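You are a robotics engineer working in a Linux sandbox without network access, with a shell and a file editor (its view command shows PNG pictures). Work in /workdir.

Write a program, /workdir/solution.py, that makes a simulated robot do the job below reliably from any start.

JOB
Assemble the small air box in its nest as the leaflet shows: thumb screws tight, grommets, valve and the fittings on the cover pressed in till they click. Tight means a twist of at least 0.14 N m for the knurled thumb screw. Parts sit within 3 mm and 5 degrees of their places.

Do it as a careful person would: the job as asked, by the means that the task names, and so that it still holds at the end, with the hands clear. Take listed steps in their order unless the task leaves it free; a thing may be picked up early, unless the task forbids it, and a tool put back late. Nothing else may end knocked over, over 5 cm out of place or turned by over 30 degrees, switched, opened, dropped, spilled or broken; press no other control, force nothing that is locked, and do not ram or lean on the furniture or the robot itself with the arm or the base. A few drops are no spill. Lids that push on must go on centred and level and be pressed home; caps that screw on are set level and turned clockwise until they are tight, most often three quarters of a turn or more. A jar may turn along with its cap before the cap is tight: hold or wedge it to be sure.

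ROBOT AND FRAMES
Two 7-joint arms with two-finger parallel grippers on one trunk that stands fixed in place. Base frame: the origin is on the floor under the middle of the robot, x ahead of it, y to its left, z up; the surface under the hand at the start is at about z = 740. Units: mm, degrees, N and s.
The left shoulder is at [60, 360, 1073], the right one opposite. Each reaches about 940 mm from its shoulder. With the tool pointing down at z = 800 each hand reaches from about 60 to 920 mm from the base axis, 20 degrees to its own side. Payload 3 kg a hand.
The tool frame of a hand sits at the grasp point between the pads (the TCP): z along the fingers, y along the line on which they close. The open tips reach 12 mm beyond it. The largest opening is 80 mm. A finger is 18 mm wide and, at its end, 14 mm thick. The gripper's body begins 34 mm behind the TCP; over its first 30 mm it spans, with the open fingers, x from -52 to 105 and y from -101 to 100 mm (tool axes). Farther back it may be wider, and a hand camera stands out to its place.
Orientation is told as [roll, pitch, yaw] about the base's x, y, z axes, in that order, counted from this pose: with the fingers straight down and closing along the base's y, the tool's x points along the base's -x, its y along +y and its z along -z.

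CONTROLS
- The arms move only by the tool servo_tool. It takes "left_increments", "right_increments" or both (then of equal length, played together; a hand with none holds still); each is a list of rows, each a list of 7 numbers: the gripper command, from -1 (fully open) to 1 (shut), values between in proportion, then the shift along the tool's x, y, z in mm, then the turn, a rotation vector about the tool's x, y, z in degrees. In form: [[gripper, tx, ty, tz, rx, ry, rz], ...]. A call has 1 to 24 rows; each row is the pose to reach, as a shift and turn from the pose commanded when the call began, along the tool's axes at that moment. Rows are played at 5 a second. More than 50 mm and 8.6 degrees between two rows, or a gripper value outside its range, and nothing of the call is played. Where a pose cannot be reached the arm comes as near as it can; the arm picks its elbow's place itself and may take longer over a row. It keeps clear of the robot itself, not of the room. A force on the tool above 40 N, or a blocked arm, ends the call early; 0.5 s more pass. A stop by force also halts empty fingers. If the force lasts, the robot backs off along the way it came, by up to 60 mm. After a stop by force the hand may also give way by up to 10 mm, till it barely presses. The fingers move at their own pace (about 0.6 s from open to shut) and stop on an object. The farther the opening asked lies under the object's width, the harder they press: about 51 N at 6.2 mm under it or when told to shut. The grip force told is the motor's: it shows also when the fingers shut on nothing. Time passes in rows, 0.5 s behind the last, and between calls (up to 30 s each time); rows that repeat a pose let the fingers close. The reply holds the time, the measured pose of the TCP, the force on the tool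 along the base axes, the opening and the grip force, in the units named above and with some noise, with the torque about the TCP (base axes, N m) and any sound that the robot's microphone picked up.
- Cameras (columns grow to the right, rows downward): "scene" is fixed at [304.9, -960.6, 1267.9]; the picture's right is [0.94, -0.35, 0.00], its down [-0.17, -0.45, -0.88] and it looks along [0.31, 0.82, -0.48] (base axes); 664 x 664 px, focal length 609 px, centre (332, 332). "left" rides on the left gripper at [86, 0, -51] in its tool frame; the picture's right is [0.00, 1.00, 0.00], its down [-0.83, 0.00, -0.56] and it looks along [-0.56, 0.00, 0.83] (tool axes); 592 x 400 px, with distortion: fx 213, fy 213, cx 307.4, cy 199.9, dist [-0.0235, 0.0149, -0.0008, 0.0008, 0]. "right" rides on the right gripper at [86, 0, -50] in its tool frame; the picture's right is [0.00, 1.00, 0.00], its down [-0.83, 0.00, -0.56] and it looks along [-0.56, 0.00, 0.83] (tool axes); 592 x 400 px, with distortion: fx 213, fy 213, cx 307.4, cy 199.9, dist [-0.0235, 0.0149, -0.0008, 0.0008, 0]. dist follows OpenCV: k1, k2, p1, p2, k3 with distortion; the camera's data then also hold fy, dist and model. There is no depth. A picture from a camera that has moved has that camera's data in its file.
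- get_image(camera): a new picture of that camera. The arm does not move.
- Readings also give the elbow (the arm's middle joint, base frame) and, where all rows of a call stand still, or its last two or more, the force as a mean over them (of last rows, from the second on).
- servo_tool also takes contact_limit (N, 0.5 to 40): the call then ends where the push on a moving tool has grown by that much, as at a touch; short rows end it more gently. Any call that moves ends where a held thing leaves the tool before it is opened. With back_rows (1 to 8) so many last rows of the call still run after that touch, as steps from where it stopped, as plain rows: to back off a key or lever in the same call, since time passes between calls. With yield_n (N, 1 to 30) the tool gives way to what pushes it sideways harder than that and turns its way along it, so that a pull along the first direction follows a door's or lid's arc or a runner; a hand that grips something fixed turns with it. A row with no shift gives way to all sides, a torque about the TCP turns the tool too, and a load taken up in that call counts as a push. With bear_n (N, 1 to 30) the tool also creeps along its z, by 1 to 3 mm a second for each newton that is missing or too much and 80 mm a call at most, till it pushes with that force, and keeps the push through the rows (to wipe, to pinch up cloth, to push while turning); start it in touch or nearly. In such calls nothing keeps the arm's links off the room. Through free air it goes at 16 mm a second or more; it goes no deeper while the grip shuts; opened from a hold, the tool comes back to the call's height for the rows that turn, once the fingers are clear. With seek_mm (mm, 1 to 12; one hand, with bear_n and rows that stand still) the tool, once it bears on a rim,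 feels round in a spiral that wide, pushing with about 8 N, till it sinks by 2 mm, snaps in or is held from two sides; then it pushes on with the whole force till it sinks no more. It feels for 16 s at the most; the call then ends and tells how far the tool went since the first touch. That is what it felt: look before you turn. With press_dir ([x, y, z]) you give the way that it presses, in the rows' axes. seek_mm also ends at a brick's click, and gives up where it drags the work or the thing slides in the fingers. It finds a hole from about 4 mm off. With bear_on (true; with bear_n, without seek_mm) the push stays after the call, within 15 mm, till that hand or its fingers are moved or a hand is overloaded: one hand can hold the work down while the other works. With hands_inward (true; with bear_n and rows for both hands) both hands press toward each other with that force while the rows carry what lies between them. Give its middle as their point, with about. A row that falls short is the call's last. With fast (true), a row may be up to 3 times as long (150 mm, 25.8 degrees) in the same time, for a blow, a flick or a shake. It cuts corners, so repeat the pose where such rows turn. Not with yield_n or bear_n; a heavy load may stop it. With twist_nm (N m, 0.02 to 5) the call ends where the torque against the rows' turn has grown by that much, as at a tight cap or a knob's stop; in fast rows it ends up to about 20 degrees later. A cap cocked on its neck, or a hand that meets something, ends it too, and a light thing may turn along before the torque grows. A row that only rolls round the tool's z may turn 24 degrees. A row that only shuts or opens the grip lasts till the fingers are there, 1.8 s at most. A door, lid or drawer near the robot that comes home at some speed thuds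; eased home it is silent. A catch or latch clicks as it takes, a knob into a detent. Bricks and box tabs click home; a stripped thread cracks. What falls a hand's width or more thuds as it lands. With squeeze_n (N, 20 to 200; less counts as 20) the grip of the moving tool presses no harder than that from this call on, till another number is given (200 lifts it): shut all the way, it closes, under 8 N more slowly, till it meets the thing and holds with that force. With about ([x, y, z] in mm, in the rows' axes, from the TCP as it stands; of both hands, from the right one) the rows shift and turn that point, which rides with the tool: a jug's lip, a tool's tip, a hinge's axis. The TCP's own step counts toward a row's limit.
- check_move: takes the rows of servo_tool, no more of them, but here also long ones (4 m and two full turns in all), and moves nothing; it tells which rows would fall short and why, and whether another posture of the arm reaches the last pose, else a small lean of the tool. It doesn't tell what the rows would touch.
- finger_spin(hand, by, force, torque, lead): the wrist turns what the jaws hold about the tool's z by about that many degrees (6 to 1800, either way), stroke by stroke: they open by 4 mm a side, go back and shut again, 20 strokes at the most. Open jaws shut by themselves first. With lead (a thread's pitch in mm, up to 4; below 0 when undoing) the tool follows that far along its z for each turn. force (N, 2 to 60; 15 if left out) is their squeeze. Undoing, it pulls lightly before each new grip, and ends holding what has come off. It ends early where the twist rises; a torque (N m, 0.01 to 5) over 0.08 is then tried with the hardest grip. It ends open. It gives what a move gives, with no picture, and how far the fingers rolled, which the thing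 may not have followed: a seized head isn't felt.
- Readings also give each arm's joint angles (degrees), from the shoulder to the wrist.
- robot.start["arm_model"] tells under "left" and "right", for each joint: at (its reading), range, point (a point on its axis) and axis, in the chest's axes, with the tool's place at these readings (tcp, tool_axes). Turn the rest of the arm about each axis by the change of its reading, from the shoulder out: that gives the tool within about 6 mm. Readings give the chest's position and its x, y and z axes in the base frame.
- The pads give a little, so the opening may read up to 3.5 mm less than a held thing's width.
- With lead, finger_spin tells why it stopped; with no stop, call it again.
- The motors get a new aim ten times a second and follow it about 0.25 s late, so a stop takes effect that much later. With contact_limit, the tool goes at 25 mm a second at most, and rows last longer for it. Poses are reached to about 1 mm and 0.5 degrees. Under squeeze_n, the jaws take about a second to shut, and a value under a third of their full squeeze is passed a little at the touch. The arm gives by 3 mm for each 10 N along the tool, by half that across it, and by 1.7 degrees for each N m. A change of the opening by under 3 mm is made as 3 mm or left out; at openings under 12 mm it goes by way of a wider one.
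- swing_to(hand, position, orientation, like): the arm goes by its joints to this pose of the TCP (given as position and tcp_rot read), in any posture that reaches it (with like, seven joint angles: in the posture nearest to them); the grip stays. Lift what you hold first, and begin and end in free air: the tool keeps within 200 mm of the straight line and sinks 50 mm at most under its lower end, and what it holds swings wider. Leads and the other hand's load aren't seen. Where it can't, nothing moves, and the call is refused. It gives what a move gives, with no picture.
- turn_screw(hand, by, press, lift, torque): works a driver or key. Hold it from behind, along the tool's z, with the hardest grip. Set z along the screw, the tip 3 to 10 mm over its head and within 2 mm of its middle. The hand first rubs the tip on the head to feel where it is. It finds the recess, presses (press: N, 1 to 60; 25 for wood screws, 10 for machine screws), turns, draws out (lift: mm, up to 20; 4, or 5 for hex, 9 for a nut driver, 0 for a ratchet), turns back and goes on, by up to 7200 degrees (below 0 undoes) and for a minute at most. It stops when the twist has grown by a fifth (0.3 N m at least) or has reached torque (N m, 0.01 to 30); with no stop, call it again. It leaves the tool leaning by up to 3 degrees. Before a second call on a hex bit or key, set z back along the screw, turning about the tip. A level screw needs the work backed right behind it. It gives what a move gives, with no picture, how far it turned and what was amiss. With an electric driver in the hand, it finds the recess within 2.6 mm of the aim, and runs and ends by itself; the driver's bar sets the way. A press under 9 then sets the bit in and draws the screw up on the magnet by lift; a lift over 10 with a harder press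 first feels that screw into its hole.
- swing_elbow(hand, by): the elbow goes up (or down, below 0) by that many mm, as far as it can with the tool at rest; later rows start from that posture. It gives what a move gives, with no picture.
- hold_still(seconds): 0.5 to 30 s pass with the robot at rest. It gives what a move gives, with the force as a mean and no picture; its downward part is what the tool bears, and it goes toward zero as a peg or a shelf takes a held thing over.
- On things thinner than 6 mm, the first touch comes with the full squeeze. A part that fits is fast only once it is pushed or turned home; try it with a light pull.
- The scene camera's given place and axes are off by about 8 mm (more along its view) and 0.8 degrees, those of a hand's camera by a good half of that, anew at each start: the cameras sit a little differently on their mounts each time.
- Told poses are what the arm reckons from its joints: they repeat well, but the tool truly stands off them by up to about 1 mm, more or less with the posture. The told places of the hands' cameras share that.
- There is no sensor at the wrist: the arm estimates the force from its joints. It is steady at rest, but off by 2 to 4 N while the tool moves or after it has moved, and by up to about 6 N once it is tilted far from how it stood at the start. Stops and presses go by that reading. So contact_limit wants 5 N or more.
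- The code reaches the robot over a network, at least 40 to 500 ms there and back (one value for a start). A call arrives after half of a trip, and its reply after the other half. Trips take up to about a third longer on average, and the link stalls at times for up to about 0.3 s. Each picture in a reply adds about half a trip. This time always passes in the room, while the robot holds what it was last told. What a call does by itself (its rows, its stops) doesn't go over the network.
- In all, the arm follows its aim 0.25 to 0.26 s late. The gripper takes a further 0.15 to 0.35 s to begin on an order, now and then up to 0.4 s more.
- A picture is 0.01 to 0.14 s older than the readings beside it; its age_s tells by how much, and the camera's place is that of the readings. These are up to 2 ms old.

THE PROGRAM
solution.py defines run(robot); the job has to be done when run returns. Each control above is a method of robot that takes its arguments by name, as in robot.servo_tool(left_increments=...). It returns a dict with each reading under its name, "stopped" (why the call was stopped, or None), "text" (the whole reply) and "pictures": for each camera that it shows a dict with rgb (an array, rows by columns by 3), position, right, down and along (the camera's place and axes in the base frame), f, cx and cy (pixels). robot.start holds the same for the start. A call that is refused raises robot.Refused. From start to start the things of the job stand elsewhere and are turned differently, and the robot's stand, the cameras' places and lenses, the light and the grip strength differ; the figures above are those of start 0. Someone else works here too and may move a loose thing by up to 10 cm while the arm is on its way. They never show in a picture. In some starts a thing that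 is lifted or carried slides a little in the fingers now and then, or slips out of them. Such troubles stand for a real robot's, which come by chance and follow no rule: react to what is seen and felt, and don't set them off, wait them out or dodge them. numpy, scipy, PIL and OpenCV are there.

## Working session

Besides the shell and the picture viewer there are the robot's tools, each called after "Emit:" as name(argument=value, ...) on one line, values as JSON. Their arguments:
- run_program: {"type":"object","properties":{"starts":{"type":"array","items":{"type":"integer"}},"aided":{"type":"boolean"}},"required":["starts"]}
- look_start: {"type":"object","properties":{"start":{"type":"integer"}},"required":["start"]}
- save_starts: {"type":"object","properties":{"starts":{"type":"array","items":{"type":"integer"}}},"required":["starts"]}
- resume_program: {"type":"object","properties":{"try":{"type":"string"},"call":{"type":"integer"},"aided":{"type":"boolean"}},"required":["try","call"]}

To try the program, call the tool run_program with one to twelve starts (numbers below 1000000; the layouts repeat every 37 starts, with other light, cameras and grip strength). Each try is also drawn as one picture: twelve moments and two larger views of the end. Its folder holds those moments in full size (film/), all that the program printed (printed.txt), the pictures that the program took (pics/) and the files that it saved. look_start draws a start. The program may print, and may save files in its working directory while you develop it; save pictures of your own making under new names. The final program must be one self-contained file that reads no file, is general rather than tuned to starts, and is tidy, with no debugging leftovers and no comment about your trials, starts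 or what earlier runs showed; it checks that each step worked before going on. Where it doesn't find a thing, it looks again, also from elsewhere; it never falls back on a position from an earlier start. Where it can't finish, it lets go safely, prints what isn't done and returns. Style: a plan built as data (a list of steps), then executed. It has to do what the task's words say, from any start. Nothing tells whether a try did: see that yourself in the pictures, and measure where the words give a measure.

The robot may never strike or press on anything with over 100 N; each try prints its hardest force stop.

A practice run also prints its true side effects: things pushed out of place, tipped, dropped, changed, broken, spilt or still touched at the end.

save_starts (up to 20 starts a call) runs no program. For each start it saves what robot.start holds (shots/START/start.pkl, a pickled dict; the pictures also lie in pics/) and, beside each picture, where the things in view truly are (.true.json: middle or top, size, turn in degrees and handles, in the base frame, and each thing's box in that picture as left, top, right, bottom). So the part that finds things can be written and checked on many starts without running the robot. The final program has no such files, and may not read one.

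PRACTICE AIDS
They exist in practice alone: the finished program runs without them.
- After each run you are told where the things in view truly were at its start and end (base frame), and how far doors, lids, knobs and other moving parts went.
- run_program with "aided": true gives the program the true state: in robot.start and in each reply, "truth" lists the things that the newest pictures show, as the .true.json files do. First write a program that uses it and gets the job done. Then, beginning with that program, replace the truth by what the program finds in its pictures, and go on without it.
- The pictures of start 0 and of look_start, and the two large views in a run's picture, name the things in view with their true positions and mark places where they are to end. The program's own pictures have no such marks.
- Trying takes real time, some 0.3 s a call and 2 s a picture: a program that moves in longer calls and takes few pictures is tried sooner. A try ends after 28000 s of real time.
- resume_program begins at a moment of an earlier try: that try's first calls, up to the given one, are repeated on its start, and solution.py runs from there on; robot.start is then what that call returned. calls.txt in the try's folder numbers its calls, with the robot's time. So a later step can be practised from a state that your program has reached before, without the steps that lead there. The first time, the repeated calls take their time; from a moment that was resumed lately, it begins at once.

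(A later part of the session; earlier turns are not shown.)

```bash
cd /workdir && cp -r src src_c11 && wc -l src/*.py
```

```text
    91 src/10_geom.py
   150 src/20_shape.py
   102 src/25_parts.py
    98 src/28_hand.py
   252 src/30_view.py
   179 src/40_arm.py
   321 src/50_find.py
   235 src/60_plan.py
   221 src/65_bench.py
   504 src/70_job.py
    75 src/80_run.py
  2228 total
```

```bash
cd /workdir && cat src/40_arm.py src/65_bench.py
```

```text
# ---------------------------------------------------------------------- arms

class Chain:
    """An arm with its elbow up. A posture is the forearm's bearing and dip and the three angles of the wrist."""

    def __init__(self, start, side):
        model = start["arm_model"][side]
        points, axes, tcp = (np.array(model[key]) for key in ("point", "axis", "tcp"))
        self.shoulder = start["chest position"] + points[1] @ start["chest axes"]
        self.upper, self.fore = np.linalg.norm(points[3] - points[[1, 4]], axis=1)
        self.crank = np.degrees(np.arcsin(np.linalg.norm(np.cross(unit(points[4] - points[3]), axes[4]))))
        self.length, self.offset = abs((tcp - points[5]) @ axes[6]), np.linalg.norm(np.cross(tcp - points[5], axes[6]))
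        self.side, self.sense = np.sign(self.shoulder[1]), np.sign(axes[6] @ model["tool_axes"][2])
        self.rolls = np.sort(self.sense * np.array(model["range"][6]))

    def solve(self, poses):
        """The postures for tool poses, and about how many degrees each is from a limit (below 0: out of reach)."""
        along = poses[:, :3, 2]
        hub = poses[:, :3, 3] - self.length * along - self.shoulder
        out = unit(hub * (1, 1, 0))
        for _ in range(10):
            wrist = hub - self.offset * out
            span, bearing = np.linalg.norm(wrist, axis=1), np.arctan2(wrist[:, 1], wrist[:, 0])
            corner = np.arccos(np.clip((span ** 2 + self.fore ** 2 - self.upper ** 2) / (2 * span * self.fore), -1, 1))
            dip = corner - np.arcsin(wrist[:, 2] / span) + np.radians(self.crank)
            forearm = np.c_[np.cos(dip) * np.cos(bearing), np.cos(dip) * np.sin(bearing), -np.sin(dip)]
            out = forearm + out * (self.offset * np.cos(dip) / np.hypot(wrist[:, 0], wrist[:, 1]))[:, None]
            out = unit(out - along * np.sum(out * along, 1, keepdims=True))
        bearing, dip, hinge = np.degrees(bearing), np.degrees(dip), np.cross(out, along)[:, None]
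        before, after = (hinge @ turn(Z, bearing) @ turn(Y, 90 + dip))[:, 0], (hinge @ poses[:, :3, :3])[:, 0]
        twist, bend, roll = np.degrees([np.arctan2(-before[:, 0], before[:, 1]),
                                        np.arctan2(np.sum(forearm * out, 1), np.sum(forearm * along, 1)),
                                        np.arctan2(after[:, 0], after[:, 1])])
        roll = (roll - self.rolls.mean() + 180) % 360 + self.rolls.mean() - 180
        room = np.min([roll - self.rolls[0] - 3, self.rolls[1] - 3 - roll, 130 - abs(twist), bend - abs(twist) / 9, 160 - bend,
                       (self.upper + self.fore - 2 - span) / 2, (span - 220) / 2,
                       (self.side * poses[:, 1, 3] + 300) / 4, (self.side * (hub + self.shoulder)[:, 1] + 190) / 4,
                       90 - 30 * np.linalg.norm(hub - self.offset * out - wrist, axis=1)], axis=0)
        return np.c_[bearing, dip, twist, bend, roll], room

    def sweep(self, A, B):
        """Poses from A (left out) to B along the straight way, with the wrist's joints turning evenly."""
        a, b = self.solve(np.array([A, B]))[0]
        for count in itertools.count(int(gap(A, B)[0] / 45) + 1):
            t = np.linspace(0, 1, count + 1)[:, None]
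            bearing, dip, twist, bend, roll = (a + (b - a) * t).T
            R = turn(Z, bearing) @ turn(Y, 90 + dip) @ turn(Z, twist) @ turn(Y, bend) @ turn(Z, roll)
            if np.linalg.norm(rotvec(R[1:] @ np.swapaxes(R[:-1], 1, 2)), axis=1).max() < 8 and abs(b - a).max() < 10 * count:
                return list(frame(A[:3, 3] + (B[:3, 3] - A[:3, 3]) * t, R)[1:])


def between(A, B, mm=45.0, degrees=8.0):
    """Poses from A (left out) to B along the straight way."""
    distance, turned = gap(A, B)
    t = np.linspace(0, 1, int(np.ceil(max(distance / mm, turned / degrees, 1))) + 1)[1:, None]
    way = Rotation.from_rotvec(rotvec(A[:3, :3].T @ B[:3, :3]) * t, degrees=True).as_matrix()
    return list(frame(A[:3, 3] + (B[:3, 3] - A[:3, 3]) * t, A[:3, :3] @ way))


class Setback(Exception):
    """Something did not go as planned."""


class Lost(Setback):
    """A part is no longer in the hand."""


class DeadEnd(Setback):
    """Trying again would not help."""


CLICKS = {"snap", "click"}


class Arm:
    """An arm and its hand. What the hand holds is a thing whose pose is in the tool frame."""

    def __init__(self, robot, side, heard):
        self.robot, self.side, self.heard = robot, side, heard
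        self.chain, self.rig = Chain(robot.start, side), Rig()
        self.held, self.width, self.gripped = None, 0.0, 0.0     # also how wide it is there, and the opening that held it
        self.home = frame((360, self.chain.side * 470, 1010), DOWN)
        self.read(robot.start)
        self.asked, self.first_joints = self.opening, self.joints

    @property
    def pose(self):
        return shifted(self.told, self.rig.offset)

    @property
    def parked(self):
        return gap(self.pose, self.home)[0] < 20

    @property
    def holding(self):
        return self.grip_force > 2 and self.opening > self.gripped - 3

    def read(self, reply):
        rpy = Rotation.from_euler("xyz", reply[self.side + "_tcp_rot"], degrees=True)
        self.told = frame(reply[self.side + "_position"], rpy.as_matrix() @ DOWN)
        self.opening, self.grip_force, self.torque, self.elbow, self.joints = (
            reply[self.side + key] for key in ("_gripper_width", "_finger_force", "_ft_torque", "_elbow", "_joint angles"))
        self.trouble = reply.get("stopped") or next((key for key in reply if "out of reach" in key), "")
        self.heard |= {word for word in CLICKS | {"pop"} if word in str(reply.get("heard"))}
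        self.reply = reply

    def rows(self, poses):
        steps = inverse(self.pose) @ np.array(poses)
        rows = np.c_[np.full(len(steps), 1 - self.asked / 40), steps[:, :3, 3], rotvec(steps[:, :3, :3])]
        return {self.side + "_increments": rows.tolist()}

    def play(self, poses, opening=None, **options):
        """Runs through the poses. False if the arm was stopped or fell short."""
        self.asked = self.asked if opening is None else float(np.clip(opening, 0, 80))
        for first in range(0, len(poses), 24):
            self.read(self.robot.servo_tool(**self.rows(poses[first:first + 24]), **options))
            if self.trouble:
                return False
        return True

    def follow(self, poses, opening=None):
        """Runs through poses in free air and comes to rest at the last. It goes on if the load has only slid."""
        for _ in range(3):
            if self.play(poses + poses[-1:], opening):
                return
            if not ("left the tool" in self.trouble and self.holding):
                break
            here = np.argmin([sum(gap(self.pose, pose)) for pose in poses])
            poses = between(self.pose, poses[here], 30) + poses[here + 1:]
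        raise Setback(f"the {self.side} arm stopped: {self.trouble}")

    def move(self, pose, opening=None, speed=150.0):
        self.follow(between(self.pose, pose, speed / 5), opening)

    def settle(self, pose):
        """Goes to a pose close by and takes out what the move leaves over."""
        for _ in range(3):
            if gap(self.pose, pose)[0] > 0.3:
                self.move(pose)

    def feel(self, pose, speed=11.0):
        """Goes slowly to a pose below, or till the hand touches something. Tells by how much it stays too high."""
        self.play(between(self.pose, pose, speed / 5) + [pose], contact_limit=6)
        return self.pose[2, 3] - pose[2, 3]

    def bear(self, force, rows=6, **options):
        """Pushes straight down with a force."""
        self.play([self.pose] * rows, bear_n=force, press_dir=(-self.pose[2, :3]).tolist(), **options)

    def spin(self, degrees):
        """Runs a screw in with the fingers. True if it has come to a stop."""
        self.read(self.robot.finger_spin(hand=self.side, by=degrees, force=15, torque=0.18, lead=0.8))
        self.asked = self.opening
        return "twist" in self.trouble

    def roll_to(self, reading):
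        """Rolls the hand till its last joint is back at a reading."""
        rolls = np.linspace(0, self.chain.sense * (reading - self.joints[6]), int(abs(reading - self.joints[6]) / 16) + 2)
        self.follow([self.pose @ flat(0, 0, 0, roll) for roll in rolls[1:]])

    def raise_elbow(self):
        """The elbow strays sideways over many moves. This brings it back up, with the tool at rest."""
        aside = turn(Z, self.chain.solve(self.pose[None])[0][0, 0]) @ Y
        for _ in range(2):
            if abs((self.elbow - self.chain.shoulder) @ aside) > 45:
                self.read(self.robot.swing_elbow(hand=self.side, by=300))

    def unwind(self):
        """At home: takes the arm back to the kind of posture that it began with."""
        self.read(self.robot.swing_to(hand=self.side, position=self.home[:3, 3].tolist(), orientation=[0, 0, 0],
                                      like=self.first_joints))

    def jaws(self, opening, **options):
        self.play([self.pose], opening, **options)

    def look(self):
        picture = self.robot.get_image(camera=self.side)["pictures"][self.side]
        return View(picture, self.rig, self.told, self.opening)

# ------------------------------------------------------------------ the bench

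OPTICS = np.array([(0, 1, 0), (-0.83, 0, -0.56), (-0.56, 0, 0.83)])     # a hand camera's right, down and along
SIGHT = turn(Y, -20) @ Z        # the middle of what it sees beyond the fingers
HAND = np.vstack([BODY[::3], finger_points(80)[::9], finger_points(12)[::9]])
HEADROOM = 66                   # hands and loads travel this far over the table at least, clear of anything not yet seen
FIXED = ("housing", "trays", *SCENERY)


def viewpoint(eye, yaw, lean):
    R = turn(Z, yaw) @ turn(Y, lean) @ DOWN
    return frame(eye - R @ CAMERA, R)


def around(point, reach):
    """The part of the bench within reach of a point."""
    return (max(point[0] - reach, BENCH[0]), min(point[0] + reach, BENCH[1]),
            max(point[1] - reach, BENCH[2]), min(point[1] + reach, BENCH[3]))


class Bench:
    """What is known of the things on the bench, and the means to get about among them and to look at them."""

    def __init__(self, robot, wanted):
        self.wanted, self.heard = wanted, set()
        self.arms = [Arm(robot, side, self.heard) for side in ("left", "right")]
        self.things, self.fitted, self.refuted, self.last_seen = [], {}, [], {}
        self.obscure = set()        # kinds of which the whole bench has shown no clear one
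        self.helper = None          # the arm that holds the box down, if one does, and the poses by which it draws back

    @property
    def whole(self):
        x, y = self.the("housing").pose[:2, 3]
        return x - 290, x + 380, y - 590, y + 500

    def the(self, kind):
        return next(t for t in self.things if t.kind == kind)

    def loose(self, kind=None):
        return [t for t in self.things if t.kind not in FIXED and t not in self.fitted.values() and kind in (None, t.kind)]

    def missing(self, kind):
        return self.wanted[kind] - sum(t.kind == kind for t in self.things)

    def beside(self, thing):
        return [t for t in self.things if t is not thing and np.linalg.norm(t.middle - thing.middle) < t.shape.radius + thing.shape.radius + 50]

    def relief(self, *without):
        return Relief(t for t in self.things if t not in without)

    def nearer_arm(self, point):
        return self.arms[int(point[1] < self.the("housing").pose[1, 3])]

    def other(self, arm):
        return self.arms[arm is self.arms[0]]

    @staticmethod
    def clear(poses, points, relief):
        lowest = np.min(poses[:, 2, :3] @ points.T, 1) + poses[:, 2, 3]
        return (relief.spare(poses, points, 24) > 12) & (lowest > TABLE + HEADROOM)

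    def go(self, arm, goal, opening=None):
        """Up, across at the lowest safe height, and down."""
        self.let_be()
        least = min(arm.chain.solve(arm.pose[None])[1][0], 0) - 2
        points, relief = np.vstack([HAND, arm.held.skin[::5]]) if arm.held else HAND, self.relief()
        detour = frame((450, (arm.pose[1, 3] + goal[1, 3]) / 2, 0), DOWN)
        for via, height in itertools.product(([], [detour]), np.arange(TABLE + HEADROOM, 1100, 15)):
            corners = [raised(T, max(height - T[2, 3], 0)) for T in (arm.pose, *via, goal)]
            across = corners[:1] + [T for pair in itertools.pairwise(corners) for T in arm.chain.sweep(*pair)]
            if self.clear(np.array(across), points, relief).all() and arm.chain.solve(np.array(across))[1][1:].min() > least:
                if corners[0][2, 3] > arm.pose[2, 3]:
                    arm.move(corners[0])
                arm.raise_elbow()
                arm.follow(across[1:] + (corners[-1:] + between(corners[-1], goal, 30) if height > goal[2, 3] else []), opening)
                return
        raise Setback(f"no way for the {arm.side} hand")

    def let_be(self):
        """The hand that holds the box down draws back."""
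        if self.helper:
            (arm, way_out), self.helper = self.helper, None
            for pose in way_out:
                arm.move(pose, speed=100)

    def park(self, arm):
        if not arm.parked:
            self.go(arm, arm.home, 80)
            if abs(arm.joints[2]) > 45:
                arm.unwind()

    def travel(self, arm, goal, opening=None):
        """One arm works at a time: the other makes way first. An arm whose shoulder has wound up goes by way of home."""
        self.park(self.other(arm))
        if abs(arm.joints[2]) > 110 and not arm.held:
            self.park(arm)
        self.go(arm, goal, opening)

    def look_round(self, arm, points, distances, count, relief):
        """So many pictures that show the points well and from different sides."""
        cells = np.unique(np.round((points - points.mean(0))[:, :2] / (0.45 * distances[0])), axis=0, return_inverse=True)[1].ravel()
        aims = np.array([points[cells == k].mean(0) for k in range(cells.max() + 1)])
        R = (turn(Z, np.arange(0, 360, 30))[:, None] @ turn(Y, np.array([-25, -8, 10])) @ DOWN).reshape(-1, 3, 3)
        tools = np.concatenate([frame(aims[:, None] - R @ (CAMERA + d * SIGHT), R).reshape(-1, 4, 4) for d in distances])
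        tools = tools[(arm.chain.solve(tools)[1] > 8) & self.clear(tools, HAND, self.relief())]
        postures, points = arm.chain.solve(np.concatenate([tools, [arm.pose]]))[0], points.astype("f4")
        rays = points - (tools[:, None, :3, :3] @ CAMERA + tools[:, None, :3, 3]).astype("f4")
        right, down, along = np.moveaxis(rays @ (tools[:, :3, :3] @ OPTICS.T).astype("f4"), -1, 0)
        shown = (abs(right) < 1.05 * along) & (down > -0.8 * along) & (down < 0.22 * along)
        for share in (0.03, 0.06, 0.1, 0.15, 0.21, 0.28, 0.4):
            shown &= relief.at(points - share * rays) < points[:, 2] - share * rays[..., 2]
        worth, rays = shown * np.minimum(distances[0] / np.linalg.norm(rays, axis=-1), 1) ** 2, unit(rays)
        gains, chosen = worth / (1 + abs(postures[:-1] - postures[-1]).max(1, keepdims=True) / 500).astype("f4"), []
        while len(chosen) < count and gains.any():
            chosen.append(np.argmax(gains.sum(1)))
            gains *= 1 - worth[chosen[-1]] * (0.3 + 0.7 * np.sum(rays * rays[chosen[-1]], -1).clip(0) ** 6)
            gains[chosen[-1]] = 0
        views, here = [], -1
        while chosen:
            here = min(chosen, key=lambda c: max(gap(arm.pose, tools[c])[0] / 5, *abs(postures[c] - postures[here])))
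            chosen.remove(here)
            with contextlib.suppress(Setback):
                self.travel(arm, tools[here], 80)
                views.append(arm.look())
        return views

    def look_over(self, box, distance, count, arms):
        """Pictures of a region, each arm taking the part on its side."""
        relief, points = self.relief(), lattice(box, [8], distance / 6).reshape(-1, 3).astype(float)
        points = points[Relief(t for t in self.things if t.kind in SCENERY).at(points, 10) == TABLE]
        points[:, 2] += relief.at(points)
        shares = [points[[len(arms) == 1 or self.nearer_arm(p) is arm for p in points]] for arm in arms]
        return [view for arm, share in zip(arms, shares) if len(share)
                for view in self.look_round(arm, share, (distance, 1.3 * distance), round(count * len(share) / len(points)), relief)]

    def survey(self):
        """Finds the nest, corrects the cameras on it, and finds the parts."""
        views = []
        for arm, ys in ((self.arms[1], (-140, 30)), (self.arms[0], (300, 120)), (self.arms[1], (-330, -60))):
            for x, y in ((470, ys[0]), (600, ys[0]), (600, ys[1]), (470, ys[1])):
                self.travel(arm, viewpoint((x, y, TABLE + 220), 0, 15), 80)
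                views.append(arm.look())
            station = find_station(views)
            if station[0].score > 0.2:
                break
        else:
            raise Setback("the housing is not to be seen")
        self.things = station + [Thing("room", SHAPES["room"], station[0].pose)] \
            + [Thing("leaflet", SHAPES["leaflet"], station[0].pose @ flat(x, 230, 0)) for x in (-28, 28)]
        views += self.look_over(self.whole, 225, 40, self.arms[::-1])
        calibrate(station, [v for v in views if np.linalg.norm(station[1].skin[::9] - v.eye, axis=1).min() < 270
                            or np.linalg.norm(station[0].middle - v.eye) < 270])
        self.the("room").pose, leaflet = station[0].pose, find_leaflet(views, station[0].pose)
        if leaflet.score > LIKELY:      # or else all the space in which it may stand is kept clear of
            self.things[3:] = [leaflet]
        self.take_stock(views, self.whole)

    def take_stock(self, views, box, first=None):
        """Forgets the loose things that pictures of a region don't bear out, and looks in them for those that are missing."""
        for thing in self.loose():
            inside = np.all((box[::2] < thing.middle[:2] - 10) & (thing.middle[:2] + 10 < box[1::2]))
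            if inside and self.measured(thing, views).score < (LIKELY if thing.kind in LARGE else CLEAR):
                self.forget(thing)
        for kind in (k for k in LARGE if k in self.wanted and self.missing(k)):
            thing = find_large(kind, views, self.things)
            if thing and thing.score > LIKELY:
                self.things.append(thing)
        wanted = {k: self.missing(k) for k in sorted(SMALL, key=lambda k: k != first)}
        self.things += find_small(wanted, views, self.things, box, self.refuted)

    def measured(self, thing, views):
        """A loose thing as new pictures show it."""
        others = self.beside(thing)
        views = nearest_views(thing, views, 5, others)
        if thing.kind in LARGE:
            return fit(thing, views, others, (9, 6, 4, 3, 2, 1.5))
        relief = self.relief(thing)
        again = judged(fit(thing, views, others), views, others, relief)
        return max(at_rest(again, views, others, relief), best_near(thing.kind, thing.skin.mean(0), views, others, relief),
                   key=lambda t: t.score)

    def forget(self, thing):
        self.things.remove(thing)
        self.last_seen[thing.kind] = thing.middle

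    def refute(self, thing):
        self.forget(thing)
        self.refuted.append(thing)

    def examine(self, arm, thing):
        """Has a close look at a loose thing, and at what stands beside it. False if that doesn't bear it out."""
        distances = np.array((150, 190, 240) if thing.shape.radius > 50 else (125, 155, 195, 250))
        seen, views, least = thing, [], LIKELY if thing.kind in self.obscure or thing.kind in LARGE else CLEAR
        for count, farther in ((3, 0), (4, 12)):
            views += self.look_round(arm, seen.skin[::len(seen.skin) // 30], distances + farther, count, self.relief(thing))
            seen = self.measured(thing, views)
            if not 0.27 < seen.score < 0.46:
                break
        for other in set(self.beside(thing)) & set(self.loose()):
            other.pose = self.sighted(other, views).pose
        if seen.score < least:
            self.refute(thing)
            return False
        thing.pose, thing.score = seen.pose, seen.score
        return True

    def sighted(self, thing, views):
        """A thing whose pose is known well, as the hand sees it from where it is now."""
        seen = fit(thing, views, self.beside(thing), (4, 3, 2, 1.5), NEARLY, thing)
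        return seen if seen.score > LIKELY and gap(seen.pose, thing.pose)[0] < 4 else thing

    def search(self, kind):
        """Looks for a part, first where one was last seen and then all over the bench. Pauses after each patch."""
        origin = self.the("housing").middle
        last = self.last_seen.get(kind, origin)
        patches = [origin + (x, y, 0) for x in (-180, 40, 260) for y in range(-520, 521, 260)]
        for middle in [last] * (kind in self.last_seen) + sorted(patches, key=lambda p: np.linalg.norm(p - last)):
            box = around(middle, 150)
            self.take_stock(self.look_over(box, 175, 8, [self.nearer_arm(middle)]), box, kind)
            yield
```

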